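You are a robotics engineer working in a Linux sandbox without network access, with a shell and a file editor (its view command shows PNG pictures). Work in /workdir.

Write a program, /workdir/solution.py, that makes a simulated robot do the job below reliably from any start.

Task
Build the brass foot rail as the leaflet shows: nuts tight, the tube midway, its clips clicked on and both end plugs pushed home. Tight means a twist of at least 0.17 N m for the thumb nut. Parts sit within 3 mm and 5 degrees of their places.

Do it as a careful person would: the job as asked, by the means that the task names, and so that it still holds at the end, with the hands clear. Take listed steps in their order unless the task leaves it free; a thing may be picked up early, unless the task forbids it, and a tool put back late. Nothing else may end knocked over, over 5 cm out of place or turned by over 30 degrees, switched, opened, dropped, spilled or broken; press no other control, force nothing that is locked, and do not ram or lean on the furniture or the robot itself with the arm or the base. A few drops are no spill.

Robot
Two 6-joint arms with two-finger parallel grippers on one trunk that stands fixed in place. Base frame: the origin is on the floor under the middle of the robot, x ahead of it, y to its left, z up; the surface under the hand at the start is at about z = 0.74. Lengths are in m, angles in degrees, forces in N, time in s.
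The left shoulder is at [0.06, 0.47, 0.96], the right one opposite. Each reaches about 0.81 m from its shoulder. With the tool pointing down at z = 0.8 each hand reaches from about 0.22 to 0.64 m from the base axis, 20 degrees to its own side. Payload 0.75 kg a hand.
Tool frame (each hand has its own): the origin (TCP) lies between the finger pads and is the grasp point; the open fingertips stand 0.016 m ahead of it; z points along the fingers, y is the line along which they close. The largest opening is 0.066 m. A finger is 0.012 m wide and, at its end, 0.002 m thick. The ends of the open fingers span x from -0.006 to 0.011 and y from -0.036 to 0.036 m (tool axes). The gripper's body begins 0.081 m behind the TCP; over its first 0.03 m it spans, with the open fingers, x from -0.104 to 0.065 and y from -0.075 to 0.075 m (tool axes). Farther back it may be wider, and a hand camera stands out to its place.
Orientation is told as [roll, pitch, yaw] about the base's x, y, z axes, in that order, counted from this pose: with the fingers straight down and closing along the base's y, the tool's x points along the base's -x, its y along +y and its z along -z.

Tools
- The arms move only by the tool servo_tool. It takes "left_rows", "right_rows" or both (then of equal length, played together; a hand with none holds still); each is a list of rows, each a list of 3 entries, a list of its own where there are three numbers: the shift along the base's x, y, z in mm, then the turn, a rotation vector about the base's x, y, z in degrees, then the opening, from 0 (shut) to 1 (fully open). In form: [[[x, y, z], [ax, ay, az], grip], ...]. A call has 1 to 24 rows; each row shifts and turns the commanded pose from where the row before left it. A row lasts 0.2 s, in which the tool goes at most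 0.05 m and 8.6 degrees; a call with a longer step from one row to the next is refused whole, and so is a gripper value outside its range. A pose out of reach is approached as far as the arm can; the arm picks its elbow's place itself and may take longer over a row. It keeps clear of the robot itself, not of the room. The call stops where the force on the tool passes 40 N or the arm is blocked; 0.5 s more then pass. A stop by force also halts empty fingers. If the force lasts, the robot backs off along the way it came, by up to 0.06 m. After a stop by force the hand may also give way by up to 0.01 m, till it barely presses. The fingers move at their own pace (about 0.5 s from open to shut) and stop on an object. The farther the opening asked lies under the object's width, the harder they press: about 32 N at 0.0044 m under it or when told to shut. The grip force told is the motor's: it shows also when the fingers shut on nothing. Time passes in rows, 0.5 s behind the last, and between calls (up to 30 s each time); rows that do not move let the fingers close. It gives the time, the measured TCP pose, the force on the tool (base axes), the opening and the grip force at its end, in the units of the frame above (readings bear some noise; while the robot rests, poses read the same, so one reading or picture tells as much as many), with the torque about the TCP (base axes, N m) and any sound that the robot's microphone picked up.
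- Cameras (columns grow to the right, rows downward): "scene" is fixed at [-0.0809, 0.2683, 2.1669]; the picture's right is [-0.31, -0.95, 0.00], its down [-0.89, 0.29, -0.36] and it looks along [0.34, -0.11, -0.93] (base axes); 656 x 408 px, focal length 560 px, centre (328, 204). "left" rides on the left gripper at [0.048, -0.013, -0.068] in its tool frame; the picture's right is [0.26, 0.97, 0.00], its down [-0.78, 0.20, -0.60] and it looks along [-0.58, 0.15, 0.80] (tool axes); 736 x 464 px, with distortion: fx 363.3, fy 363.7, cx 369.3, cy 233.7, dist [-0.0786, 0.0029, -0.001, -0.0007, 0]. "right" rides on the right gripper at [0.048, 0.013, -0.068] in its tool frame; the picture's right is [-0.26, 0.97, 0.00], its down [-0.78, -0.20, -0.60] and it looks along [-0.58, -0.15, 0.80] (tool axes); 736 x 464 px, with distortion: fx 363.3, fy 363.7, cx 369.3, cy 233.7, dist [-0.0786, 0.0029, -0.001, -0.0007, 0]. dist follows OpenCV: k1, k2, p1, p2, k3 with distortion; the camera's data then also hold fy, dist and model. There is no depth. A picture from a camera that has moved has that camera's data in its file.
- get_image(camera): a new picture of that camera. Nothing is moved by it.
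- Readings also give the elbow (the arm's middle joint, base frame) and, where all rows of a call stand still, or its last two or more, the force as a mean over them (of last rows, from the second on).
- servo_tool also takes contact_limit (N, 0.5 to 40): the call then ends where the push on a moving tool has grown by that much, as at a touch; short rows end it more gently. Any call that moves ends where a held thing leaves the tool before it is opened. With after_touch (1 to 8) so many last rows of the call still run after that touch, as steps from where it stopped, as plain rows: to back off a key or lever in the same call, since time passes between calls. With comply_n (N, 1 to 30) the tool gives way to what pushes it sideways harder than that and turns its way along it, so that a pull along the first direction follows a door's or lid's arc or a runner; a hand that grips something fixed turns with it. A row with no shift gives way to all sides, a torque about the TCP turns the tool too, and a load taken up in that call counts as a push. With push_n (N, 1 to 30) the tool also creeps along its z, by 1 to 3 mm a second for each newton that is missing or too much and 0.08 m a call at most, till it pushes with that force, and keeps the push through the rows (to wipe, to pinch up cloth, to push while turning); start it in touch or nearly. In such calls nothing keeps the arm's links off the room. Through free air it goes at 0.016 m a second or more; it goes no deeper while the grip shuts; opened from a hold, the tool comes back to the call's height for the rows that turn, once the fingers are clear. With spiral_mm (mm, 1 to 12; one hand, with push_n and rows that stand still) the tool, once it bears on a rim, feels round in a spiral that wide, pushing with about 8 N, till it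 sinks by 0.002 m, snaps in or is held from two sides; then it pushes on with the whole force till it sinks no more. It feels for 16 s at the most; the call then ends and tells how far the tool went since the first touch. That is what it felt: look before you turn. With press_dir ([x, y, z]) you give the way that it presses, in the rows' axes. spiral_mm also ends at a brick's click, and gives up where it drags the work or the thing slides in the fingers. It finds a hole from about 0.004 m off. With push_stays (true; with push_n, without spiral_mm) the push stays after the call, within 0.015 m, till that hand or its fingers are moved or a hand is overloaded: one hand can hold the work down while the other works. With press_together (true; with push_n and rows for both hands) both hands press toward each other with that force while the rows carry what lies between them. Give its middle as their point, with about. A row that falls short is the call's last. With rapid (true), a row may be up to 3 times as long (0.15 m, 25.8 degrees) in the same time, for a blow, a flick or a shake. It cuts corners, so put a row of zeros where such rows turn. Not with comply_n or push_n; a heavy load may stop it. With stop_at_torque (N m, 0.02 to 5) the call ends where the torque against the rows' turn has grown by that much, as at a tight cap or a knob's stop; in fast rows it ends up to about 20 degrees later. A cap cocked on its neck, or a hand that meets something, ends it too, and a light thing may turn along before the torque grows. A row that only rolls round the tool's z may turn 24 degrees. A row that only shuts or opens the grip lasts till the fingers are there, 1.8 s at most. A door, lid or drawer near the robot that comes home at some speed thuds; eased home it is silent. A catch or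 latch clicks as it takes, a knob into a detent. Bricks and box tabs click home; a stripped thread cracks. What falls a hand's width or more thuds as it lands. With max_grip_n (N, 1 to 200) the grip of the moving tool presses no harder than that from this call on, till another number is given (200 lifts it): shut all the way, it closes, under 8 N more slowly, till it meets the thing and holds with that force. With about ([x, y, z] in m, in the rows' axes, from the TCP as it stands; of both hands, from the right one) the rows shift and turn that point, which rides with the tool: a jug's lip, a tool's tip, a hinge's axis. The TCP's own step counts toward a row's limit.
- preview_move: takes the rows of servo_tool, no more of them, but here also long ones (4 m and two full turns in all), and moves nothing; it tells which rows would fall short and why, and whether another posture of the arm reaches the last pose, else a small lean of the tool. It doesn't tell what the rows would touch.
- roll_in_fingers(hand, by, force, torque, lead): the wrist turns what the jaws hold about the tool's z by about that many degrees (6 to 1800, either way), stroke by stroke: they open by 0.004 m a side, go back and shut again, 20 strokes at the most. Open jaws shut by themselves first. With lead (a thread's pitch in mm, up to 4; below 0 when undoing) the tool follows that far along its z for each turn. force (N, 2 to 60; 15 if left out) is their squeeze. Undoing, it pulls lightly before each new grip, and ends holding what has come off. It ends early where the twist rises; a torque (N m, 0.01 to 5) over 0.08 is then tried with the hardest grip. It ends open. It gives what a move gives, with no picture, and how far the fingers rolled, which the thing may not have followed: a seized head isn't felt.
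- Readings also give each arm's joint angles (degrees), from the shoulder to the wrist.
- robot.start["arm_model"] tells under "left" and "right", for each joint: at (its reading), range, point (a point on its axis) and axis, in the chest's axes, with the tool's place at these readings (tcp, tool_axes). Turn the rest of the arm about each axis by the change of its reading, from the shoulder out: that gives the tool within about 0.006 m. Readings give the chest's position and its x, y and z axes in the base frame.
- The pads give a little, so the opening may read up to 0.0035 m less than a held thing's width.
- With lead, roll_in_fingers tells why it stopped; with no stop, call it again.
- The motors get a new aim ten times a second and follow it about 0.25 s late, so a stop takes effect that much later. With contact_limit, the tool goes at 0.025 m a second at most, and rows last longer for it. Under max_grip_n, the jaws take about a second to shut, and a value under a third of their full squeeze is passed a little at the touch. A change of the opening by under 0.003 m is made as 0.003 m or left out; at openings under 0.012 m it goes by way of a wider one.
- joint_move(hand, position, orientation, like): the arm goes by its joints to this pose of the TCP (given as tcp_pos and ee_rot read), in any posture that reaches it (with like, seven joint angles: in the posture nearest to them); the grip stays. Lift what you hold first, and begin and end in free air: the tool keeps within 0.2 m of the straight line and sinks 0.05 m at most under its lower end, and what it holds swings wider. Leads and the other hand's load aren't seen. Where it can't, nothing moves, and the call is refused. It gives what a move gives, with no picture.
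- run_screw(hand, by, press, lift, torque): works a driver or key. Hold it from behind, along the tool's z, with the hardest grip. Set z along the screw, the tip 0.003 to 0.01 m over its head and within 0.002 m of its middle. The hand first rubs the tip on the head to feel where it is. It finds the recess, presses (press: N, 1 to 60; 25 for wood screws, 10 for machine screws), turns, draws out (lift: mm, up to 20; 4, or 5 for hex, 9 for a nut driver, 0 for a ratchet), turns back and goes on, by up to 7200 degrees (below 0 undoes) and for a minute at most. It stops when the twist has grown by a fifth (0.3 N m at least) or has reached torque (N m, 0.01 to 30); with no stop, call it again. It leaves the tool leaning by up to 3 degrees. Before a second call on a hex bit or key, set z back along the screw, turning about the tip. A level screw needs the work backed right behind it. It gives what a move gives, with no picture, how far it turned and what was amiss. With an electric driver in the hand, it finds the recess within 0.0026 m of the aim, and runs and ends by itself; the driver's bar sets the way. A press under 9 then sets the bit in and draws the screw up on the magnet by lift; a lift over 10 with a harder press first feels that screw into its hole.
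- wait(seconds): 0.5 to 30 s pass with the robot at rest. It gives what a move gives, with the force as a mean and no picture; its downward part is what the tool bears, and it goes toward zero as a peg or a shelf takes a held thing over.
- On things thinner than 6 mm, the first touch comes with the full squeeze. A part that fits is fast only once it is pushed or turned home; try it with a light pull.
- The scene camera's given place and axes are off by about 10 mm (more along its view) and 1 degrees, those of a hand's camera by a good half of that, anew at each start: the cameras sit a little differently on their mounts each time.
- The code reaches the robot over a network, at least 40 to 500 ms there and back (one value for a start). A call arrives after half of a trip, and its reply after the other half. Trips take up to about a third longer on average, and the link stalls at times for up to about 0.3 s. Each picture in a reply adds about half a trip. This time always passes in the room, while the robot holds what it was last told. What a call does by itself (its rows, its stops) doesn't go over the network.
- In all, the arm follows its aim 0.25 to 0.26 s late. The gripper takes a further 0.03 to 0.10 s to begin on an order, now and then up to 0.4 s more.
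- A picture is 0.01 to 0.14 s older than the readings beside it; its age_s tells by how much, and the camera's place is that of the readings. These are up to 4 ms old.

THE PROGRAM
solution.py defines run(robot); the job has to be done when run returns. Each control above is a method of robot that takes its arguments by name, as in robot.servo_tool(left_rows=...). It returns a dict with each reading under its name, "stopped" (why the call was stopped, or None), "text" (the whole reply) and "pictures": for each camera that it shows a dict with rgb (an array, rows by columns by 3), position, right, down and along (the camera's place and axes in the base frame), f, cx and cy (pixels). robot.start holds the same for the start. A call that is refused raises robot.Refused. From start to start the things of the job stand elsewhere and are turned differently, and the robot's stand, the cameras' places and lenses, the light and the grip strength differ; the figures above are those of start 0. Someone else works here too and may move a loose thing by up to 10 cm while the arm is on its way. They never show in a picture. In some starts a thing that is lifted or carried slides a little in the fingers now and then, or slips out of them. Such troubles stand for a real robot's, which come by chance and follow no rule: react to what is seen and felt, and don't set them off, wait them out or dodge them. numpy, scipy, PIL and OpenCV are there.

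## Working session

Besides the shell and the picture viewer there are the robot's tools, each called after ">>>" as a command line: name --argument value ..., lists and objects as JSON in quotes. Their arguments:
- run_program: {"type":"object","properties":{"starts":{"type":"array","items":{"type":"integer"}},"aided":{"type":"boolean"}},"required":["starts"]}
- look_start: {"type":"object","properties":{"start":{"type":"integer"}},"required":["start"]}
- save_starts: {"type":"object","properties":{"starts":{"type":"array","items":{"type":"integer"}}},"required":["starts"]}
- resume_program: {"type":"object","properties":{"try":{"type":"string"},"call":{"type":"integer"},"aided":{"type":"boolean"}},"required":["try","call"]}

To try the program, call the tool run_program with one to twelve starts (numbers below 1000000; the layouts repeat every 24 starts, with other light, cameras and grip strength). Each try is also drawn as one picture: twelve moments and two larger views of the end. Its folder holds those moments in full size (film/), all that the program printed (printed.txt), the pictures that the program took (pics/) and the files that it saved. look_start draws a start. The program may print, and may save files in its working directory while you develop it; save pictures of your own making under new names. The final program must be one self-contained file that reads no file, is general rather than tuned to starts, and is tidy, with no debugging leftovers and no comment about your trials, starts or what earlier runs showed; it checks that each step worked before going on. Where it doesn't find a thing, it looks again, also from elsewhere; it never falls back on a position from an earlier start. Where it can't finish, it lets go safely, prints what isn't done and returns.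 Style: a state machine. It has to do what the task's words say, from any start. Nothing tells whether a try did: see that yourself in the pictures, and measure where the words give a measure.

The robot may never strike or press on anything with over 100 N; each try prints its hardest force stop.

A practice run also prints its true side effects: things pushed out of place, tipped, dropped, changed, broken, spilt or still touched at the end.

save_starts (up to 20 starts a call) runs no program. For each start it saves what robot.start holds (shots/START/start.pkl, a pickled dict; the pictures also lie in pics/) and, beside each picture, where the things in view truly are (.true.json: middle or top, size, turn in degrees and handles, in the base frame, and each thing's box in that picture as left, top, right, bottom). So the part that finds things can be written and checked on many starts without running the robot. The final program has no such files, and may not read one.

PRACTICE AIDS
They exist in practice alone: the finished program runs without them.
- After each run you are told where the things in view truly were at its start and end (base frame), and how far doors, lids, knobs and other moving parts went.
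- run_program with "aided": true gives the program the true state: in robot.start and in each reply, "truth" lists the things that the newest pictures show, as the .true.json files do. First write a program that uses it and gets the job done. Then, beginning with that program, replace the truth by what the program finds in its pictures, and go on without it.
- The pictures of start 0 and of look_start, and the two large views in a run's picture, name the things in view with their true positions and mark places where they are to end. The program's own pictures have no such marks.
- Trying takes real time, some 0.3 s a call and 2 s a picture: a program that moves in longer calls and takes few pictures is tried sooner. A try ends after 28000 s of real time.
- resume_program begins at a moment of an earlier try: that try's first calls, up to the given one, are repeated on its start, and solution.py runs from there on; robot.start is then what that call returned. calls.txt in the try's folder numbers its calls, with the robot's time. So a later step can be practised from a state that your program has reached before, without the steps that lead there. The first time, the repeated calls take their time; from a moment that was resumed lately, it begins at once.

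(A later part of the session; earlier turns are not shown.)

```bash
cd /workdir; cat src/40_kin.py src/45_arm.py src/47_room.py src/50_rig.py
```

```text
# ---------------------------------------------------------------- the arms' geometry

class Linkage:
    """Waist, shoulder, elbow, forearm roll, wrist pitch, tool roll; all zero points the arm up."""

    LOW = np.array([-170, -85, 20, -150, -100, -168]) * DEG
    HIGH = np.array([170, 79.5, 155, 150, 123, 168]) * DEG

    def __init__(self, description, chest):
        points = np.array(description["point"]) + chest
        self.shoulder = points[1]
        self.upper, self.fore = norm(points[3] - points[1]), norm(points[5] - points[3])
        self.hand = norm(np.array(description["tcp"]) + chest - points[5])

    def chain(self, q):
        """The tool's pose, and each joint's axis and a point on it."""
        R, p, axes, points = np.eye(3), self.shoulder, [], []
        for angle, axis, length in zip(q, (EZ, EY, EY, EZ, EY, EZ), (0, self.upper, self.fore, 0, self.hand, 0)):
            axes.append(R @ axis)
            points.append(p)
            R = R @ turn(axis * angle)
            p = p + R[:, 2] * length
        return pose(p, R), np.array(axes), np.array(points)

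    def forward(self, q):
        return self.chain(q)[0]

    def jacobian(self, q):
        T, axes, points = self.chain(q)
        return np.c_[np.cross(axes, T[:3, 3] - points), axes].T

    def stretch(self, T):
        """How far the wrist is from the shoulder."""
        return norm(T[:3, 3] - T[:3, 2] * self.hand - self.shoulder)

    def inverse(self, T):
        wrist = T[:3, 3] - T[:3, 2] * self.hand - self.shoulder
        a, b = self.upper, self.fore
        elbow = np.arccos(np.clip((wrist @ wrist - a * a - b * b) / (2 * a * b), -1, 1))
        shoulder = np.arctan2(np.hypot(*wrist[:2]), wrist[2]) - np.arctan2(b * np.sin(elbow), a + b * np.cos(elbow))
        waist = np.arctan2(wrist[1], wrist[0])
        R = (turn(EZ * waist) @ turn(EY * (shoulder + elbow))).T @ T[:3, :3]
        return np.array([waist, shoulder, elbow, np.arctan2(R[1, 2], R[0, 2]),
                         np.arccos(np.clip(R[2, 2], -1, 1)), np.arctan2(R[2, 1], -R[2, 0])])

    def weight_moments(self, q):
        """For each joint, the lever by which the hand's weight turns it."""
        T, axes, points = self.chain(q)
        lever = T[:3, 3] - 0.11 * T[:3, 2] - points
        return axes[:, 1] * lever[:, 0] - axes[:, 0] * lever[:, 1]


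class Lag:
    """Learns how far each soft joint stays off its command: a drifting offset, the weight's sag, and friction."""

    USUAL = np.array([[0, 1.0, 0.62, 0, 0, 0], [0, 4.0, 0, 7, 7, 0], [0.25, 0.8, 0.48, 0.12, 0.1, 0.35]]).T * DEG
    SPREAD = np.array([[0.03, 0.2, 0.2, 0.1, 0.1, 0.1], [0, 0.7, 0, 2, 2, 0], [0.07, 0.2, 0.12, 0.05, 0.05, 0.1]]).T * DEG
    NOISE = np.array([0.09, 0.11, 0.15, 0.2, 0.2, 0.25]) * DEG
    DRIFT = np.array([0.03, 0.15, 0.15, 0.1, 0.12, 0.05]) * DEG

    def __init__(self):
        self.x, self.P = self.USUAL.copy(), np.array([np.diag(spread ** 2) for spread in self.SPREAD])

    @staticmethod
    def features(moments, way):
        return np.c_[np.ones(6), moments - [0, 0.47, 0.28, 0, 0, 0], -way * np.ones(6)]

    def expected(self, moments, way):
        return (self.features(moments, way) * self.x).sum(1)

    def drift(self, share):
        self.P[:, 0, 0] = np.minimum(self.P[:, 0, 0] + share * self.DRIFT ** 2, (2 * self.DRIFT) ** 2)

    def learn(self, moments, went, lag):
        """Takes in the lag after a move by which the joints went so far."""
        beyond = lag - self.expected(moments, 0)
        way = np.where(np.abs(went) > 0.12 * DEG, np.sign(went), -np.sign(beyond) * (np.abs(beyond) > self.x[:, 2]))
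        noise = self.NOISE * (1 + min(norm(went) / 0.3, 1.5))
        for j, (f, miss) in enumerate(zip(self.features(moments, way), lag - self.expected(moments, way))):
            total = f @ self.P[j] @ f + noise[j] ** 2
            if way[j] and miss ** 2 < 25 * total:
                gain = self.P[j] @ f / total
                self.x[j] += gain * miss
                self.P[j] -= np.outer(gain, gain) * total


class Arm(Frame):
    """One arm: its readings, its command, and the estimate of where its tool truly is.

    The state holds a small free error of the tool's pose, the six joints' zero errors,
    the shift and lean of the arm's foot, and the flex of shoulder and elbow.
    """

    FREE = np.repeat([0.4 * MM, 0.08 * DEG], 3)
    SPREAD = np.r_[FREE, np.array([1.2, 0.7, 0.7, 3, 3, 4]) * DEG, np.array([7, 5, 3]) * MM, np.full(4, 0.45 * DEG)]
    STIFFNESS = np.array([80.0, 265, 227, 10.4, 37, 10.4])
    MOUNT_SPREAD = (3.5, 3.5, 3.5, 0.4, 0.4, 0.4)
    OPENING = 0.066

    def __init__(self, model, name, start):
        super().__init__(model, len(self.SPREAD))
        model.P[self.index, self.index] = self.SPREAD ** 2
        self.name, self.side = name, 1 if name == "left" else -1
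        self.linkage = Linkage(start["arm_model"][name], np.array([0, 0, start["chest position"][2]]))
        read = self.pose_in(start)
        self.q = self.command = self.linkage.inverse(read)
        self.lag, self.grip, self.adrift = Lag(), self.OPENING, True
        self.held, self.hold, self.weight = None, None, 0.0
        self.mount = inv(read) @ camera_pose(start["pictures"][name])
        self.camera = Frame(model)
        self.camera.put(self.mount, self.MOUNT_SPREAD, self)
        self.fingers = [Frame(model, 0, SHAPES[kind]) for kind in ("finger+", "finger-")]
        self.take(start)

    def pose_in(self, reply):
        R = Rotation.from_euler("xyz", reply[self.name + "_ee_rot"], degrees=True).as_matrix()
        return pose(reply[self.name + "_tcp_pos"], R @ TOOL_DOWN)

    def take(self, reply):
        self.width = reply[self.name + "_gripper_width"]
        self.force = np.array(reply[self.name + "_wrist_force"])
        self.torque = np.array(reply[self.name + "_wrist_torque"])
        for finger, side in zip(self.fingers, (1, -1)):
            finger.parent, finger.base = self, pose(EY * side * self.width / 2)
        self.stands_at(self.pose_in(reply))

    def stands_at(self, read):
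        """Takes a new reading; the farther the arm went, the less its free error is known."""
        q = self.linkage.inverse(read)
        keep = 0.9 * np.exp(-norm((q - self.q) * [1, 1, 1, 1, 1, 0.4]) / 0.5)
        model, i = self.model, self.index[:6]
        model.x[i] *= keep
        model.P[i] *= keep
        model.P[:, i] *= keep
        model.P[i, i] += (1 - keep ** 2) * self.FREE ** 2
        self.lag.drift(min(norm(q - self.q) / 0.4, 1))
        self.q, self.known = q, (None, None)
        J = self.linkage.jacobian(q + model.x[self.index[6:12]])
        lean = [np.r_[np.cross(e, read[:3, 3] - self.linkage.shoulder), e] for e in (EX, EY)]
        self.basis = np.c_[np.eye(6), J, np.eye(6, 3), np.transpose(lean), J[:, 1:3] * self.flex(q)]

    def flex(self, q):
        return (self.linkage.weight_moments(q)[1:3] - [0.47, 0.28]) / 0.4

    def true_at(self, q):
        x = self.model.x[self.index]
        T = self.linkage.forward(q + x[6:12] + np.r_[0, self.flex(q) * x[17:], 0, 0, 0])
        foot = pose(self.linkage.shoulder + x[12:15], turn(np.r_[x[15:17], 0])) @ pose(-self.linkage.shoulder)
        return moved(foot @ T, x[:6])

    @property
    def local(self):
        state = self.model.x[self.index].tobytes()
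        if state != self.known[0]:
            self.known = state, self.true_at(self.q)
        return self.known[1]

    def joints_for(self, T):
        """The joint readings at which the tool truly has pose T."""
        x = self.model.x[self.index]
        foot = pose(self.linkage.shoulder + x[12:15], turn(np.r_[x[15:17], 0])) @ pose(-self.linkage.shoulder)
        q = self.linkage.inverse(inv(foot) @ moved(T, -x[:6]))
        return q - x[6:12] - np.r_[0, self.flex(q) * x[17:], 0, 0, 0]

    def give(self, q, push=None):
        """How far the joints give under the load in the hand and a push."""
        force = EZ * self.weight + (0 if push is None else push)
        return self.linkage.jacobian(q)[:3].T @ force / self.STIFFNESS

    def command_for(self, q, way=0, push=None):
        """The command that brings the soft joints to q, arriving the given way, and pushes with a force."""
        return q - self.lag.expected(self.linkage.weight_moments(q), way) + self.give(q, push)

    def way_to(self, q, since=None):
        return np.clip((q - (self.q if since is None else since)) / (0.08 * DEG), -1, 1)

    def learn(self, since):
        self.lag.learn(self.linkage.weight_moments(self.q), self.q - since, self.q - self.command + self.give(self.q))


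def camera_pose(data):
    return pose(data["position"], Rotation.from_matrix(np.c_[data["right"], data["down"], data["along"]]).as_matrix())


def between(A, B, share):
    return moved(A, gap(A, B) * share)


# ---------------------------------------------------------------- room for the hands

def box_skin(x, y, z, spacing=12):
    grid = np.stack(np.meshgrid(*[np.linspace(a, b, int((b - a) / spacing) + 2) for a, b in (x, y, z)]), -1)
    inner = np.zeros(grid.shape[:3], bool)
    inner[1:-1, 1:-1, 1:-1] = True
    return grid[~inner] * MM


def finger_skin(side):
    """Points on a finger, as it lies when the hand is shut."""
    z, low, high, inner, outer = np.array([[15.2, -1.5, 9.5, -0.3, 1.5], [-20, -13.5, 17.5, 3.3, 16.3], [-35, -19.5, 22, 4.8, 22.3],
                                           [-50, -25, 28, 6, 25], [-62, -20, 21, 7, 27], [-81, -25, 30, 7, 27]]).T
    points = []
    for level in np.r_[15.2:-45:-3.5, -50:-81:-8]:
        a, b, c, d = (np.interp(-level, -z, edge) for edge in (low, high, inner, outer))
        points += [(x, side * y, level) for x in np.linspace(a, b, 5) for y in (c, d)]
        points += [(x, side * (c + d) / 2, level) for x in (a, b)]
    return np.array(points) * MM


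FINGER_SKIN = np.r_[finger_skin(1), finger_skin(-1)]
FINGER_SIDE = np.repeat([EY, -EY], len(FINGER_SKIN) // 2, 0)
BODY_SKIN = np.r_[box_skin((-30, 30), (-73, 73), (-105, -83)), box_skin((-32, 32), (-32, 32), (-225, -105), 20),
                  box_skin((-102, -32), (-25, 25), (-150, -106)), box_skin((30, 62), (-24, 24), (-92, -68))]
BODY_MARGIN = 7 * MM


class Room:
    """The table and the bodies on it, at their present estimates."""

    def __init__(self, bodies):
        self.bodies = [(body.shape, inv(body.T)) for body in bodies]

    def gap_to(self, points, table=True):
        """The least distance of some points from anything; distances over 3 cm are not told apart."""
        least = min(0.03, points[:, 2].min() - TABLE_Z) if table else 0.03
        middle = points.mean(0)
        size = np.sqrt(((points - middle) ** 2).sum(1).max())
        for shape, back in self.bodies:
            if norm(carry(back, middle) - shape.middle) < size + shape.radius + least:
                local = carry(back, points)
                near = ((local > shape.low - 0.03) & (local < shape.high + 0.03)).all(1)
                if near.any():
                    least = min(least, shape.distance(local[near]).min())
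        return least

    def finger_gap(self, T, width, table=True):
        return self.gap_to(carry(T, FINGER_SKIN + FINGER_SIDE * width / 2), table)

    def body_gap(self, T):
        return self.gap_to(carry(T, BODY_SKIN)) - BODY_MARGIN

    def arm_gap(self, arm, q, width, load):
        """The least gap of forearm, hand, fingers (as they are and at a new width) and load at joint readings q."""
        T = arm.true_at(q)
        elbow, wrist = arm.linkage.chain(q)[2][2:4]
        least = min(self.body_gap(T), self.finger_gap(T, width), self.finger_gap(T, arm.width),
                    self.gap_to(np.linspace(elbow, wrist, 12) - EZ * 0.03) - 0.015)
        return least if load is None else min(least, self.gap_to(carry(T, load)))


def strain(arm, T):
    """How awkward a pose is for an arm: about 0 to 3, or infinite if it is out of reach."""
    linkage = arm.linkage
    if linkage.stretch(T) > 0.615:
        return np.inf
    q = arm.joints_for(T)
    spare = np.minimum(q - linkage.LOW, linkage.HIGH - q) / DEG
    if spare.min() < 0 or q[4] < 12 * DEG:
        return np.inf
    return float((np.maximum(1 - spare / [20, 10, 25, 25, 12, 25], 0) ** 2).sum()
                 + max(1 - (q[4] / DEG - 12) / 20, 0) ** 2 + 0.3 * (q[3] / 2) ** 2 + 0.1 * (q[5] / 2) ** 2)


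# ---------------------------------------------------------------- moving and looking

PAD = np.array([3.2, 0, 9]) * MM


class Trouble(Exception):
    """A step did not go as it should."""


class Part(Frame):
    def __init__(self, model, kind):
        super().__init__(model, 6, SHAPES[kind])
        self.kind, self.merit = kind, 0.2


class Rig:
    """The robot together with the estimate of its hands and of everything on the table."""

    def __init__(self, robot):
        self.robot, self.model = robot, Model()
        self.arms = [Arm(self.model, name, robot.start) for name in HANDS]
        self.left, self.right = self.arms
        self.scene_camera = Frame(self.model)
        self.scene_camera.put(camera_pose(robot.start["pictures"]["scene"]), [8, 8, 10, 0.7, 0.7, 0.7])
        self.board, self.parts, self.obstacles = None, [], [Part(self.model, "trunk")]
        self.obstacles[0].put(pose(EZ * robot.start["chest position"][2]), [0] * 6)
        self.reply, self.heard, self.dropped, self.last_seen = robot.start, [], set(), None

    def other(self, arm):
        return self.right if arm is self.left else self.left

    def loose(self, kind=None):
        return [part for part in self.parts if part.parent is None and part.kind in KIT and kind in (None, part.kind)]

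    def room(self, *without):
        held = [arm.held for arm in self.arms]
        return Room([b for b in self.parts + self.obstacles if b not in without and b not in held])

    def fitted_near(self, point, distance=0.11):
        return [self.board] + [part for part in self.parts if isinstance(part.parent, Part)
                               and part.shape.distance(carry(inv(part.T), [point]))[0] < distance]

    def forget(self, part):
        self.parts.remove(part)
        self.model.spare.append(part.index)

    def lose(self, part):
        """Takes note that a part has come down somewhere near, perhaps tipped over."""
        for arm in self.arms:
            if arm.held is part:
                arm.held, arm.weight = None, 0.0
        self.last_seen = part.p
        self.dropped.add(part.kind)
        self.forget(part)

    def take(self, reply):
        for arm in self.arms:
            arm.take(reply)
        self.reply = reply
        if reply.get("heard"):
            self.heard.append(str(reply["heard"]))
            log('HEARD', reply["heard"])
        return reply

    def check_loads(self):
        for arm in self.arms:
            part = arm.held
            if part is not None and arm.width < arm.hold.width - 0.008:
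                arm.held, arm.weight = None, 0.0
                if self.other(arm).held is not part:
                    self.lose(part)
                raise Trouble(f"the {part.kind} slipped out of the fingers")

    def play(self, courses, speed=1.0, may_stop=False, **options):
        """Sends each arm through its (joint command, grip) stations; gives the reason of a stop where one may come."""
        rows = {arm: [] for arm in courses}
        for stations in zip(*courses.values()):
            goals = dict(zip(courses, stations))
            count = 1
            while True:
                steps = {}
                for arm, (q, _) in goals.items():
                    poses = [arm.linkage.forward(p) for p in np.linspace(arm.command, q, count + 1)]
                    steps[arm] = np.array([gap(a, b) for a, b in zip(poses, poses[1:])])
                all_steps = np.vstack(list(steps.values()))
                excess = max(np.linalg.norm(all_steps[:, :3], axis=1).max() / (0.045 * speed),
                             np.linalg.norm(all_steps[:, 3:], axis=1).max() / (8.4 * DEG * min(2 * speed, 2 if options.get("rapid") else 1)))
                if excess <= 1:
                    break
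                count = max(count + 1, int(count * excess))
            for arm, (q, grip) in goals.items():
                rows[arm] += [[(s[:3] / MM).tolist(), (s[3:] / DEG).tolist(), min(float(grip) / arm.OPENING, 1.0)] for s in steps[arm]]
                arm.command, arm.grip = q, grip
        for first in range(0, len(next(iter(rows.values()))), 24):
            part = {arm.name + "_rows": rows[arm][first:first + 24] for arm in rows}
            stopped = self.take(self.robot.servo_tool(**part, **options))["stopped"]
            if stopped:
                log('  STOP', stopped)
                for arm in courses:
                    arm.command, arm.adrift = arm.command_for(arm.q), True
            self.check_loads()
            if stopped and not may_stop:
                raise Trouble(f"the arm was stopped ({stopped})")
            if stopped:
                return stopped
        return None

    def anchor(self, arm):
        """Sets the arm's command anew, in free air, so that it is known exactly."""
        command = arm.command_for(arm.q)
        T = arm.linkage.forward(command)
        angles = Rotation.from_matrix(T[:3, :3] @ TOOL_DOWN).as_euler("xyz", degrees=True)
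        try:
            self.take(self.robot.joint_move(hand=arm.name, position=T[:3, 3].tolist(), orientation=angles.tolist(),
                                            like=self.reply[arm.name + "_joint angles"]))
            arm.command, arm.adrift = command, False
        except self.robot.Refused:
            pass

    def lines(self, ways, grip=None, pushes=None, rest=0, pace=8 * DEG):
        """For each arm, the stations that take up its joints' friction, then lead its tool straight through true poses."""
        legs = {arm: [(A, gap(A, B)) for A, B in zip([arm.T] + way, way)] for arm, way in ways.items()}
        counts = [1 + int(max(max(norm(step[:3]) / 0.03, norm(step[3:]) / pace) for _, step in together))
                  for together in zip(*legs.values())]
        courses = {}
        for arm in ways:
            push = pushes.get(arm) if pushes else None
            qs = [arm.q] + [arm.joints_for(moved(A, step * (i + 1) / count))
                            for (A, step), count in zip(legs[arm], counts) for i in range(count)]
            commands = [arm.command_for(q, arm.way_to(q, before), push) for before, q in zip(qs, qs[1:])]
            commands.insert(0, arm.command_for(arm.q, arm.way_to(qs[1]), push))
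            courses[arm] = [(q, arm.grip if grip is None else grip) for q in commands + commands[-1:] * rest]
        return courses

    def glide_all(self, goals, grip=None, pushes=None, rest=1, speed=0.5, **options):
        """Takes the tools straight to true poses: through free air, or pushing on what they meet."""
        before = {arm: arm.q for arm in goals}
        stopped = self.play(self.lines({arm: [T] for arm, T in goals.items()}, grip, pushes, rest), speed, **options)
        if rest and not pushes and not stopped:
            for arm in goals:
                arm.learn(before[arm])
        return stopped

    def glide(self, arm, T, grip=None, push=None, rest=1, speed=0.5, **options):
        return self.glide_all({arm: T}, grip, None if push is None else {arm: push}, rest, speed, **options)

    def set_grip(self, width, *arms):
        self.play({arm: [(arm.command, width)] * 2 for arm in arms})

    def settle(self, goals, slack=(0.7, 0.7, 1.5), point=PAD, tries=6, turn_slack=0.7):
        """Corrects the commands till a point on each tool is truly where its goal pose puts it."""
        for attempt in range(tries + 1):
            courses, before = {}, {arm: arm.q for arm in goals}
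            for arm, T in goals.items():
                miss = np.abs(carry(T, point) - carry(arm.T, point))
                if (miss < np.array(slack) * MM).all() and norm(gap(arm.T, T)[3:]) < turn_slack * DEG:
                    continue
                q = arm.joints_for(T)
                needed = np.abs(q - arm.q) > np.array([0.04, 0.08, 0.07, 0.12, 0.12, 0.2]) * DEG
                command = np.where(needed, arm.command_for(q, np.sign(q - arm.q)), arm.command)
                detour = command - np.eye(6)[1] * np.sign(command[1] - arm.command_for(q)[1]) * 0.6 * DEG
                courses[arm] = [(detour, arm.grip), (command, arm.grip), (command, arm.grip)]
            if not courses:
                return True
            if attempt == tries:
                return False
            self.play(courses)
            for arm in courses:
                if norm(gap(arm.T, goals[arm])[:3]) > 8 * MM:
                    return False
                arm.learn(before[arm])

    def raised(self, arm, q, rise, stretch=0.585):
        """Joints of a pose that much higher, drawn in toward the shoulder where the reach needs it."""
        T = shifted(arm.true_at(q), EZ * rise)
        inward = unit((arm.linkage.shoulder - T[:3, 3]) * [1, 1, 0])
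        while rise and arm.linkage.stretch(T) > stretch:
            T = shifted(T, inward * 0.002)
        return arm.joints_for(T)

    def route(self, arm, goal, width, margin=0.012):
        """Joint waypoints that keep hand and load clear of everything on the way to a goal."""
        room = self.room()
        load = None if arm.held is None else carry(inv(arm.T) @ arm.held.T, arm.held.shape.hull)
        ends = [room.arm_gap(arm, q, width, load) for q in (arm.q, goal)]
        options = []
        for rise in (0, 0.03, 0.06, 0.1, 0.14, 0.19):
            way = [arm.q, self.raised(arm, arm.q, rise), self.raised(arm, goal, rise), goal]
            limits = [min(margin, ends[0] - MM), margin, min(margin, ends[1] - MM)]
            if rise == 0:
                limits[1] = min(limits)
            spare = min(room.arm_gap(arm, q, width, load) - limit for a, b, limit in zip(way, way[1:], limits)
                        for q in np.linspace(a, b, 2 + int(np.abs(b - a) @ [30, 30, 20, 12, 12, 6])))
            if spare >= 0:
                return way[1:]
            options.append((spare, rise, way[1:]))
        return max(options, key=lambda option: option[:2])[2]

    def travel(self, goals, grip=None, rest=2):
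        """Takes the arms through free air to true poses."""
        courses, since = {}, {}
        for arm, T in goals.items():
            if arm.adrift:
                self.anchor(arm)
            way = self.route(arm, arm.joints_for(T), arm.width if grip is None else grip)
            before = [q for q in [arm.q] + way if norm(q - way[-1]) > 1e-3] or way
            since[arm] = before[-1]
            commands = [arm.command_for(q) for q in way[:2] if norm(q - way[-1]) > 1e-3 and norm(q - arm.q) > 1e-3]
            last = arm.command_for(way[-1], 0.8 * arm.way_to(way[-1], before[-1]))
            courses[arm] = [(q, arm.grip if grip is None else grip) for q in commands + [last] * (1 + rest)]
        longest = max(map(len, courses.values()))
        courses = {arm: course + course[-1:] * (longest - len(course)) for arm, course in courses.items()}
        self.play(courses, 0.7 if any(arm.held for arm in goals) else 1.0)
        for arm in goals if rest else ():
            arm.learn(np.where(np.abs(arm.q - since[arm]) > 2 * DEG, since[arm], arm.q))

    def picture(self, arm=None):
        """A new picture of a hand's camera, or of the scene camera."""
        name = "scene" if arm is None else arm.name
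        data = self.robot.get_image(camera=name)["pictures"][name]
        if arm is not None:
            arm.stands_at(between(arm.linkage.forward(arm.q), camera_pose(data) @ inv(arm.mount), 0.6))
        picture = Picture(data, self.scene_camera if arm is None else arm.camera)
        grid, T = picture.grid(12), picture.camera.T
        seen = cast(self.in_sight(arm), T[:3, 3], picture.rays(grid) @ T[:3, :3].T)[1]
        picture.sort_colours(grid[seen == TABLE])
        return picture

    def in_sight(self, arm):
        return self.parts + self.obstacles + ([] if arm is None else arm.fingers)

    def measure(self, picture, bodies, least=0.2):
        """Refines the estimate by those bodies of whose edges the picture shows enough; gives the share of each."""
        model, shares = self.model, {}
        x, P = model.x.copy(), model.P.copy()
        while bodies:
            shares.update(zip(bodies, model.fit([(picture, body) for body in bodies], self.in_sight(picture.camera.parent))))
            if not any(0 < shares[body] < least for body in bodies):
                break
            model.x, model.P = x.copy(), P.copy()
            bodies = [body for body in bodies if shares[body] >= least]
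        return shares
```

```bash
cd /workdir; cat src/52_survey.py src/55_plan.py
```

```text
# ---------------------------------------------------------------- surveying the table

TIPS = {"block": [(90, 0, 0)], "bracket": [(79.4, 0, 0), (0, 135, 0), (180, 0, 0)], "nut": [(90, 0, 0)],
        "clip": [(0, 90, 0), (90, 0, 0), (180, 0, 0)], "plug": [(83, 0, 0), (180, 0, 0)]}


def view_of(rig, arm, x, y, distance, swing=0.0, z=TABLE_Z):
    """The tool's pose from which the hand's camera looks at a point, turned aside by swing degrees."""
    target, room, options = np.array([x, y, z]), rig.room(), []
    bearing = np.arctan2(*(target - arm.linkage.shoulder)[1::-1]) + arm.side * swing * DEG
    for lean in range(20, -41, -10):
        R = turn(EZ * bearing) @ TOOL_DOWN @ turn(EY * lean * DEG)
        T = pose(target - R @ (unit(arm.mount[:3, :3] @ [0, -0.25, 1]) * distance + arm.mount[:3, 3]), R)
        if min(room.body_gap(T), room.finger_gap(T, arm.OPENING)) > 0.015:
            options.append((strain(arm, T) + ((lean - 20) / 40) ** 2, T))
    cost, T = min(options, key=lambda option: option[0], default=(np.inf, None))
    return T if cost < np.inf else None


def calibrate_cameras(rig):
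    """Measures, by the open fingers, how each camera sits on its hand."""
    waiting = list(rig.arms)
    for x, y, swing, least in ((0.42, 0.42, 0, 0.6), (0.52, 0.38, 40, 0.6), (0.42, 0.34, -30, 0.55), (0.45, 0.45, 15, 0.4)):
        rig.travel({arm: view_of(rig, arm, x, arm.side * y, 0.35, swing) for arm in waiting}, Arm.OPENING)
        for arm in list(waiting):
            arm.camera.put(arm.mount, arm.MOUNT_SPREAD, arm)
            shares = rig.measure(rig.picture(arm), arm.fingers, 0)
            log('fingers', arm.name, np.round(list(shares.values()), 2), rig.model.x[arm.camera.index] / U)
            if np.mean(list(shares.values())) > least:
                waiting.remove(arm)
        if not waiting:
            return
    raise Trouble("a hand's camera does not show its fingers")


def find_from_above(rig, kinds):
    """Finds big things in the scene camera's picture; gives those found, by kind."""
    picture = rig.picture()
    colours = picture.material * np.float32(1 / 255)
    robot = cv2.morphologyEx(((colours[STEEL] > 0.5) & (colours[PAPER] < 0.3)).astype(np.float32), cv2.MORPH_OPEN, patch(9))
    table = cv2.dilate(Expected(picture, []).bare, patch(11)) * (1 - robot)
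    reach = 0.25 * picture.focal[0] / norm(picture.camera.p - [0.5, 0, TABLE_Z])
    looks = {"board": (0.52, 0, colours[WALNUT] * (1 - colours[STEEL]), table, [0.1, 0.02, 0.02]),
             "tube": (0.42, 0.012, colours[BRASS], table, [6, 0.2, 0]),
             "leaflet": (0.75, 0, cv2.morphologyEx(colours[PAPER], cv2.MORPH_CLOSE, patch(15)), 1 - robot, [2, 1, 1])}
    found = {}
    for kind in kinds:
        x, rise, evidence, seen, spread = looks[kind]
        rest = lying(kind, rise=rise)
        pixel = picture.project(carry(inv(picture.camera.T), [carry(rest, SHAPES[kind].middle) + EX * x]))[0]
        score, T = match_shape(picture, SHAPES[kind], rest, np.arange(45, 136, 3) * DEG, pixel, reach, evidence, seen)
        if score > 0.5:
            found[kind] = Part(rig.model, kind)
            found[kind].put(T, [60, 60, *spread, 4])
            (rig.obstacles if kind == "leaflet" else rig.parts).append(found[kind])
    if "board" in found:
        rig.board = found["board"]
    shares = rig.measure(picture, list({rig.board, *found.values()} - {None}), 0.1)
    log('from above', [(p.kind, round(v, 2)) for p, v in shares.items()])
    return found


def observe(rig, picture):
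    """Measures the loose parts in a hand's picture, forgets those gone and adds new ones; gives the known ones' shares."""
    arm = picture.camera.parent
    expected = Expected(picture, rig.in_sight(arm))
    shown = [part for part in rig.loose() if expected.in_view(part.shape, part.T) > 0.3]
    shares = rig.measure(picture, [rig.board] + [body for body in rig.obstacles if body.kind == "leaflet"] + shown, 0.25)
    expected = Expected(picture, rig.in_sight(arm))
    for part in shown:
        in_view = expected.in_view(part.shape, part.T)
        part.merit = min(part.merit + in_view * (shares[part] - 0.4), 0.6)
        if part.merit < 0 or in_view > 0.7 and expected.presence(part) + shares[part] < 0.8:
            log('  gone', part.kind, part.p, round(shares[part], 2), expected.presence(part))
            shares[part] = 0.0
            rig.forget(part)
    expected = Expected(picture, rig.in_sight(arm))
    tips = [(kind, tip) for kind in TIPS for tip in [(0, 0, 0)] + TIPS[kind] * (kind in rig.dropped)]
    for score, kind, T in sightings(picture, expected, tips):
        shape = SHAPES[kind]
        in_view = expected.in_view(shape, T)
        score += 0.1 * (kind in missing(rig))
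        core = np.concatenate([np.linspace(middle - half / 2, middle + half / 2, 5) for middle, half, _ in shape.solids])
        if score < 0.6 or in_view < 0.4 or score + in_view < 1.2 or Room(rig.parts).gap_to(carry(T, core), False) < -MM:
            continue
        part, upright = Part(rig.model, kind), T[2, 2] > 0.9
        part.put(T, [8, 8, 0.1, 0.05, 0.05, 0 if kind in ROUND else 8] if upright else [8, 8, 1, 4, 4, 8])
        rig.parts.append(part)
        part.merit = rig.measure(picture, [part], 0.4)[part] - 0.4
        log('  new', kind, round(score, 2), round(part.merit + .4, 2), part.p * 1e3, 'up' if upright else T[2, :3])
        if part.merit < 0:
            rig.forget(part)
    return shares


def look_from(rig, views):
    """Observes the table by each arm that can take its view, given as (x, y, distance, swing)."""
    poses = {arm: view_of(rig, arm, *view) for arm, view in views.items()}
    poses = {arm: T for arm, T in poses.items() if T is not None}
    if poses:
        rig.travel({arm: poses.get(arm, park_pose(arm)) for arm in rig.arms}, Arm.OPENING)
    for arm in poses:
        observe(rig, rig.picture(arm))


def survey(rig):
    """Looks over the board and both sides of the table, which also shows how the arms truly stand."""
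    x, y = rig.board.p[:2]
    for ahead, aside, distance, swing in ((0, 0.13, 0.35, 0), (0, 0.22, 0.28, -50), (0, 0.2, 0.28, 75), (-0.2, 0.14, 0.35, -20)):
        look_from(rig, {arm: (x + ahead, y + arm.side * aside, distance, swing) for arm in rig.arms})
    for x, y, swing in ((0.38, 0.43, 0), (0.58, 0.4, 40)):
        look_from(rig, {arm: (x, arm.side * y, 0.35, swing) for arm in rig.arms})


def missing(rig):
    return [kind for kind, count in KIT.items() if sum(part.kind == kind for part in rig.parts) < count]


def search(rig, offset):
    """Looks round where a part was last seen, then all over the table, for as long as small parts are missing."""
    views, near = [], rig.last_seen
    if near is not None:
        arms = sorted(rig.arms, key=lambda arm: norm(near - arm.linkage.shoulder))
        views += [{arms[i]: (*near[:2], distance, swing + offset)}
                  for i, distance, swing in ((0, 0.3, 0), (0, 0.3, 60), (0, 0.3, -60), (1, 0.35, 0), (0, 0.2, 20))]
    for swing in (offset - 35, offset + 50):
        views += [{arm: (x, arm.side * y, 0.29, swing) for arm in rig.arms}
                  for x, y in ((0.66, 0.32), (0.6, 0.52), (0.36, 0.52), (0.3, 0.28), (0.5, 0.3))]
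        views += [{arm: (rig.board.p[0] + ahead, rig.board.p[1] + arm.side * 0.06, 0.27, swing)}
                  for arm in rig.arms for ahead in (-0.25, -0.1, 0.1)]
    for view in views:
        if set(missing(rig)) <= {"tube"}:
            return
        log('search', missing(rig))
        look_from(rig, view)


def park_pose(arm):
    return pose((0.26, arm.side * 0.44, 1.04), turn(EZ * arm.side * 20 * DEG) @ TOOL_DOWN)


def park(rig, *arms):
    """Takes arms to their own sides of the table."""
    goals = {arm: park_pose(arm) for arm in arms if norm(arm.p - park_pose(arm)[:3, 3]) > 0.03}
    if goals:
        rig.travel(goals, rest=0)


# ---------------------------------------------------------------- choosing grasps

class Hold:
    """A way to hold a part: the pads' place on it, the line of closing, and the tool's lean about that line."""

    def __init__(self, point, closing, width, lean, cost=0.0, beyond=0.0):
        R = np.c_[np.cross(closing, -EZ), closing, -EZ] @ turn(EY * lean * DEG)
        self.tool = pose(np.array(point) * MM - R @ (PAD + EZ * beyond * MM), R)
        self.lean, self.width = lean, width * MM
        self.opening = min(self.width + 0.016, Arm.OPENING)
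        self.cost = cost + min((lean / 45) ** 2, 2)


def holds_for(kind, upright=True):
    leans = [0] + [s * a for a in (12, 24, 33, 40, 46, 51) + (() if upright else (60, 75, 90, 105, 120, 135)) for s in BOTH]
    spots = {"block": [((x, 0, 10), EY, 50, abs(x) / 40, 0) for x in (0, 20, -20, 40, -40)],
             "bracket": [((0, 0, 30.5), EX, 23.6, 0, 0)],
             "clip": [((0, 0, 14), EY, 56, 0, 0), ((0, 0, 9.7), EX, 23.6, 0.5, 23.7)],
             "plug": [((0, 0, 31), EY, 38, 0, 0)],
             "nut": [((0, 0, 8.5), EY, 21.6, 0, 0)]}[kind]
    return [Hold(point, closing, width, lean, cost, beyond) for point, closing, width, cost, beyond in spots for lean in leans]


def likenesses(kind):
    """The turns that leave a part looking as it was."""
    return [pose(R=turn(EZ * a * DEG)) for a in range(0, 360, 15 if kind in ROUND else 180)]


def backed(T, distance):
    return shifted(T, -T[:3, 2] * distance)


def crowding(room, poses, width, least=2 * MM, least_body=0.0):
    """A cost for the hand's nearness to things at these poses; infinite if it would touch."""
    fingers = min(room.finger_gap(T, width, table=False) for T in poses)
    body = min(room.body_gap(T) for T in poses)
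    if fingers < least or body < least_body:
        return np.inf
    return 2 * max(1 - fingers / 0.008, 0) + max(1 - body / 0.012, 0)


def best_reach(arm, room, kind, T_part, hold, out=EZ * 0.04, opening=None):
    """The cheapest tool pose, and its cost, by which an arm holds a part at this pose and draws it out."""
    options, opening = [], opening or hold.opening
    for like in likenesses(kind):
        T = T_part @ like @ hold.tool
        cost = strain(arm, T)
        if cost < np.inf and carry(T, FINGER_SKIN + FINGER_SIDE * opening / 2)[:, 2].min() > TABLE_Z - MM:
            options.append((cost + 0.3 * (strain(arm, shifted(T, out)) + strain(arm, backed(T, 0.055))), T))
    best = np.inf, None
    for cost, T in sorted(options, key=lambda option: option[0]):
        if cost >= best[0]:
            break
        cost += crowding(room, [T], opening)
        if cost < best[0]:
            cost += crowding(room, [backed(T, 0.012), backed(T, 0.025), backed(T, 0.05), shifted(T, out / 2)], opening) / 2
            best = min(best, (cost, T), key=lambda option: option[0])
    return best


class Place:
    """Where a part belongs. It goes in against its own z, meets its seat `clear` from home, and is let go `short` of it."""

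    def __init__(self, rig, kind, home, clear=0.0, short=0.0, host=None):
        self.rig, self.kind, self.home, self.clear, self.short, self.host = rig, kind, home, clear, short, host
        self.part, self.finished, self.turns = None, False, 0.0

    @property
    def base(self):
        """What the part sits on, if that is there; else the board."""
        return self.host.part if self.host and self.host.part else self.rig.board

    def at(self, out=0.0):
        """The part's pose that far from home."""
        base = self.base.T if self.base is self.rig.board else self.base.T @ inv(self.host.home)
        return base @ self.home @ pose(EZ * out)

    @property
    def axis(self):
        return self.at()[:3, 2]

    def reach(self, arm, room, hold):
        return best_reach(arm, room, self.kind, self.at(self.short), hold, self.axis * (self.clear - self.short + 0.02),
                          self.opening(hold))

    def opening(self, hold):
        return min(hold.opening, hold.width + (0.007 if self.kind == "nut" else 0.013))

    def miss(self, part):
        """How far a part is from home, along the place's axes, and by what angle it is off."""
        T = inv(self.at()) @ part.T
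        return T[:3, 3], angle_between(T[:3, 2], EZ) if self.kind in ROUND else norm(turn_of(T[:3, :3]))


def lay_out(rig):
    """The places of all parts, in the leaflet's order."""
    blocks = [Place(rig, "block", pose((s * PAIR_X, 0, BLOCK_Z)), STUD_TOP - BLOCK_Z) for s in BOTH]
    brackets = [Place(rig, "bracket", pose((s * PAIR_X, 0, BRACKET_Z)), STUD_TOP - BRACKET_Z) for s in BOTH]
    nuts = [Place(rig, "nut", pose((x, 0, PLATE_Z)), STUD_TOP - PLATE_Z, THREAD_Z - PLATE_Z + MM) for x in STUD_X]
    tube = Place(rig, "tube", pose((0, 0, AXIS_Z - TUBE_RADIUS)))
    clips = [Place(rig, "clip", pose((s * PAIR_X, 0, AXIS_Z - CLIP_AXIS)), CLIP_AXIS, 4 * MM, bracket)
             for s, bracket in zip(BOTH, brackets)]
    plugs = [Place(rig, "plug", pose((s * (TUBE_HALF - SPIGOT), 0, AXIS_Z), turn(EY * s * np.pi / 2)), SPIGOT, 8 * MM, tube)
             for s in BOTH]
    return blocks + brackets + nuts + [tube] + clips + plugs


class Leg:
    """One carry: the part, the arm, its hold, the tool's pose at the grasp, and where it is put down, if not fitted."""

    def __init__(self, cost, part, arm, hold, grasp=None, rest=None):
        self.cost, self.part, self.arm, self.hold, self.grasp, self.rest = cost, part, arm, hold, grasp, rest


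def cheapest(legs, count=1):
    return sorted((leg for leg in legs if leg.cost < np.inf), key=lambda leg: leg.cost)[:count]


def grasps_of(rig, part, room, T_part=None, arms=None):
    """All ways to pick a part up, the cheapest first."""
    T_part, legs = part.T if T_part is None else T_part, []
    for arm, hold in itertools.product(arms or rig.arms, holds_for(part.kind, T_part[2, 2] > 0.9)):
        cost, T = best_reach(arm, room, part.kind, T_part, hold)
        legs.append(Leg(cost + hold.cost, part, arm, hold, T))
    return cheapest(legs, len(legs))


def plan_leg(rig, place):
    """The next carry that brings some loose part toward a place, or None."""
    grasps = [leg for part in rig.loose(place.kind) for leg in grasps_of(rig, part, rig.room(part))]
    endings = {}

    def ending(arm, hold):
        key = arm, hold.tool.tobytes()
        if key not in endings:
            endings[key] = place.reach(arm, rig.room(), hold)[0] + hold.cost
        return endings[key]

    legs = cheapest(Leg(leg.cost + ending(leg.arm, leg.hold), leg.part, leg.arm, leg.hold, leg.grasp) for leg in grasps)
    if not legs or legs[0].cost > 6:
        takers = cheapest((Leg(ending(arm, hold), None, arm, hold) for arm in rig.arms for hold in holds_for(place.kind)), 60)
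        for part in rig.loose(place.kind):
            legs += plan_relay(rig, [leg for leg in grasps if leg.part is part], takers, rig.room(part), 0.0115)
    return (cheapest(legs) or [None])[0]


def plan_relay(rig, grasps, takers, later_room, margin):
    """The best carry, if any, that puts a part down where one of the takers can pick it up."""
    grasps = [leg for leg in grasps if abs(leg.hold.lean) < 55]
    if not grasps or not takers:
        return []
    part, relays = grasps[0].part, []
    room = rig.room(part)

    def least(legs, room, rest):
        best = np.inf, None
        for leg in legs:
            if leg.cost < best[0]:
                best = min(best, (leg.cost + best_reach(leg.arm, room, part.kind, rest, leg.hold)[0], leg), key=lambda pair: pair[0])
        return best

    for rest in resting_places(rig, part, [room, later_room], margin, grasps[0].arm, takers[0].arm):
        cost, leg = least(grasps, room, rest)
        if leg is not None:
            relays += cheapest([Leg(3 + cost + least(takers, later_room, rest)[0], part, leg.arm, leg.hold, leg.grasp, rest)])
        if len(relays) >= 15:
            break
    return cheapest(relays)


def surely_table(rig, point):
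    """Whether a point is well within the table top that surrounds the clamped board."""
    return bool((np.abs(point - rig.board.p)[:2] < (0.265, 0.52)).all())


def footprint(part):
    return thin_out(part.shape.hull * [1, 1, 0], 4 * MM) + EZ * 0.012


def resting_places(rig, part, rooms, margin, giver, taker):
    """Free poses on the table or the board's middle, those first that both arms reach best."""
    spots = [np.array([x, y, TABLE_Z]) for x in rig.board.p[0] + np.arange(-0.26, 0.1, 0.0125) for y in np.arange(-0.48, 0.49, 0.03)]
    spots = [spot for spot in spots if surely_table(rig, spot)] + [carry(rig.board.T, (0, y, BOARD_TOP)) for y in (-0.02, 0.02)]

    def awkwardness(spot):
        far = [norm((spot - arm.linkage.shoulder)[:2]) for arm in (giver, taker)]
        return sum(((d - 0.45) / 0.15) ** 2 for d in far) + 0.2 * norm(spot - part.p)

    points, count = footprint(part), 0
    for spot in sorted(spots, key=awkwardness):
        for yaw in (0,) if part.kind in ROUND else range(0, 180, 30):
            rest = flat_pose(*spot, yaw * DEG)
            if all(room.gap_to(carry(rest, points), table=False) > margin for room in rooms):
                count += 1
                yield rest
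        if count > 250:
            return


def room_for(rig, places, part):
    """The room as it may be at a part's turn, when the places up to those of its kind are filled."""
    earlier = list(itertools.takewhile(lambda place: place.kind != part.kind, places))
    room = rig.room(part, *[other for place in earlier for other in rig.loose(place.kind)])
    room.bodies += [(SHAPES[place.kind], inv(place.at())) for place in places if place in earlier or place.kind == part.kind]
    return room


# ---------------------------------------------------------------- drawing parts nearer

FINGERTIP = np.array([[-1, 0, 16], [9, 0, 16]]) * MM
HOLES = {"nut": [(0, 0, 0.012)], "block": [(s * 0.05, 0, 0.0181) for s in BOTH], "bracket": [(s * 0.05, 0, 0.0047) for s in BOTH]}


class Drag:
    """Drawing a part over the table by the shut fingertips' corner, set in one of its holes."""

    def __init__(self, cost, part, arm, hole, poses, end):
        self.cost, self.part, self.arm, self.hole, self.poses, self.end = cost, part, arm, hole, poses, end


def best_hook(arm, room, point, stances, easiest=30):
    """Of some (swing, lean, flip) in degrees, the cheapest to set the fingertips' corner in a hole: cost, pose, stance."""
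    bearing, best = np.arctan2(*(point - arm.linkage.shoulder)[1::-1]), (np.inf, None, None)
    for stance in stances:
        swing, lean, flip = np.array(stance) * DEG
        R = turn(EZ * (bearing + swing)) @ turn(-EY * lean) @ turn(EZ * flip) @ TOOL_DOWN
        corners = FINGERTIP @ R.T
        T = pose(point - EZ * 1.5 * MM - corners[corners[:, 2].argmin()], R)
        cost = strain(arm, T) + 0.3 * strain(arm, backed(T, 0.055)) + 0.2 * abs(lean - easiest * DEG) + 0.1 * abs(swing)
        if cost < best[0]:
            best = min(best, (cost + crowding(room, [T], 0, 0.5 * MM), T, stance), key=lambda hook: hook[0])
    return best


def trailed(T, hole, step):
    """A part's pose after its hole is drawn on by a small step; the rest of it trails behind."""
    point = carry(T, hole)
    swing = np.cross(unit((point - T[:3, 3]) * [1, 1, 0]), step) / 0.08 * (hole[0] != 0)
    return pose(point + step, turn(swing)) @ pose(-point) @ T


def plan_drag(rig, part):
    """The best way to draw an upright part to where it can be picked up, or None."""
    room, points, drags = rig.room(part), footprint(part), []
    least_gap = min(room.gap_to(carry(part.T, points), False) - 2 * MM, 4 * MM)
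    changes = np.array(list(itertools.product((0, -5, 5), (0, -3, 3), (0,))))
    for arm, hole in itertools.product(rig.arms, HOLES.get(part.kind, ()) if part.T[2, 2] > 0.9 else ()):
        first = best_hook(arm, room, carry(part.T, hole), itertools.product(range(-60, 61, 10), range(18, 50, 3), (0, 180)))
        for heading in yaw_of(rig.board.T) + np.arange(0, 360, 15) * DEG if first[0] < np.inf else ():
            T, hooks, step = part.T, [first], turn(EZ * heading) @ EX * 0.01
            for count in range(1, 24):
                T = trailed(T, hole, step)
                if room.gap_to(carry(T, points), False) < least_gap or not surely_table(rig, T[:3, 3]):
                    break
                hooks.append(best_hook(arm, room, carry(T, hole), hooks[-1][2] + changes))
                cost = max(hook[0] for hook in hooks) + 0.1 * count
                if cost >= min([drag.cost for drag in drags] + [np.inf]):
                    break
                if count % 2 == 0:
                    drags += [Drag(cost + leg.cost, part, arm, hole, [hook[1] for hook in hooks], T)
                              for leg in grasps_of(rig, part, room, T, [arm])[:1]]
    return (cheapest(drags) or [None])[0]


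def plan_clearing(rig, places):
    """A carry or a drag that brings a part out of where the rail would stand in the way of picking it up."""
    blocked = []
    for part in rig.loose():
        if part.kind != "tube":
            later = room_for(rig, places, part)
            cost = min([leg.cost for leg in grasps_of(rig, part, later)] + [np.inf])
            if cost > 4:
                grasps = grasps_of(rig, part, rig.room(part))
                blocked.append((grasps[0].cost if grasps else np.inf, cost, part, grasps, later))
    for now, cost, part, grasps, later in sorted(blocked, key=lambda entry: entry[0]):
        drag = plan_drag(rig, part) if now > 5.5 else None
        if drag is not None and drag.cost < now + 2:
            return drag
        if now < cost - 1:
            takers = [Leg(hold.cost, None, grasps[0].arm, hold) for hold in holds_for(part.kind)]
            for leg in plan_relay(rig, grasps, cheapest(takers, 15), later, 0.029):
                return leg
    return None
```

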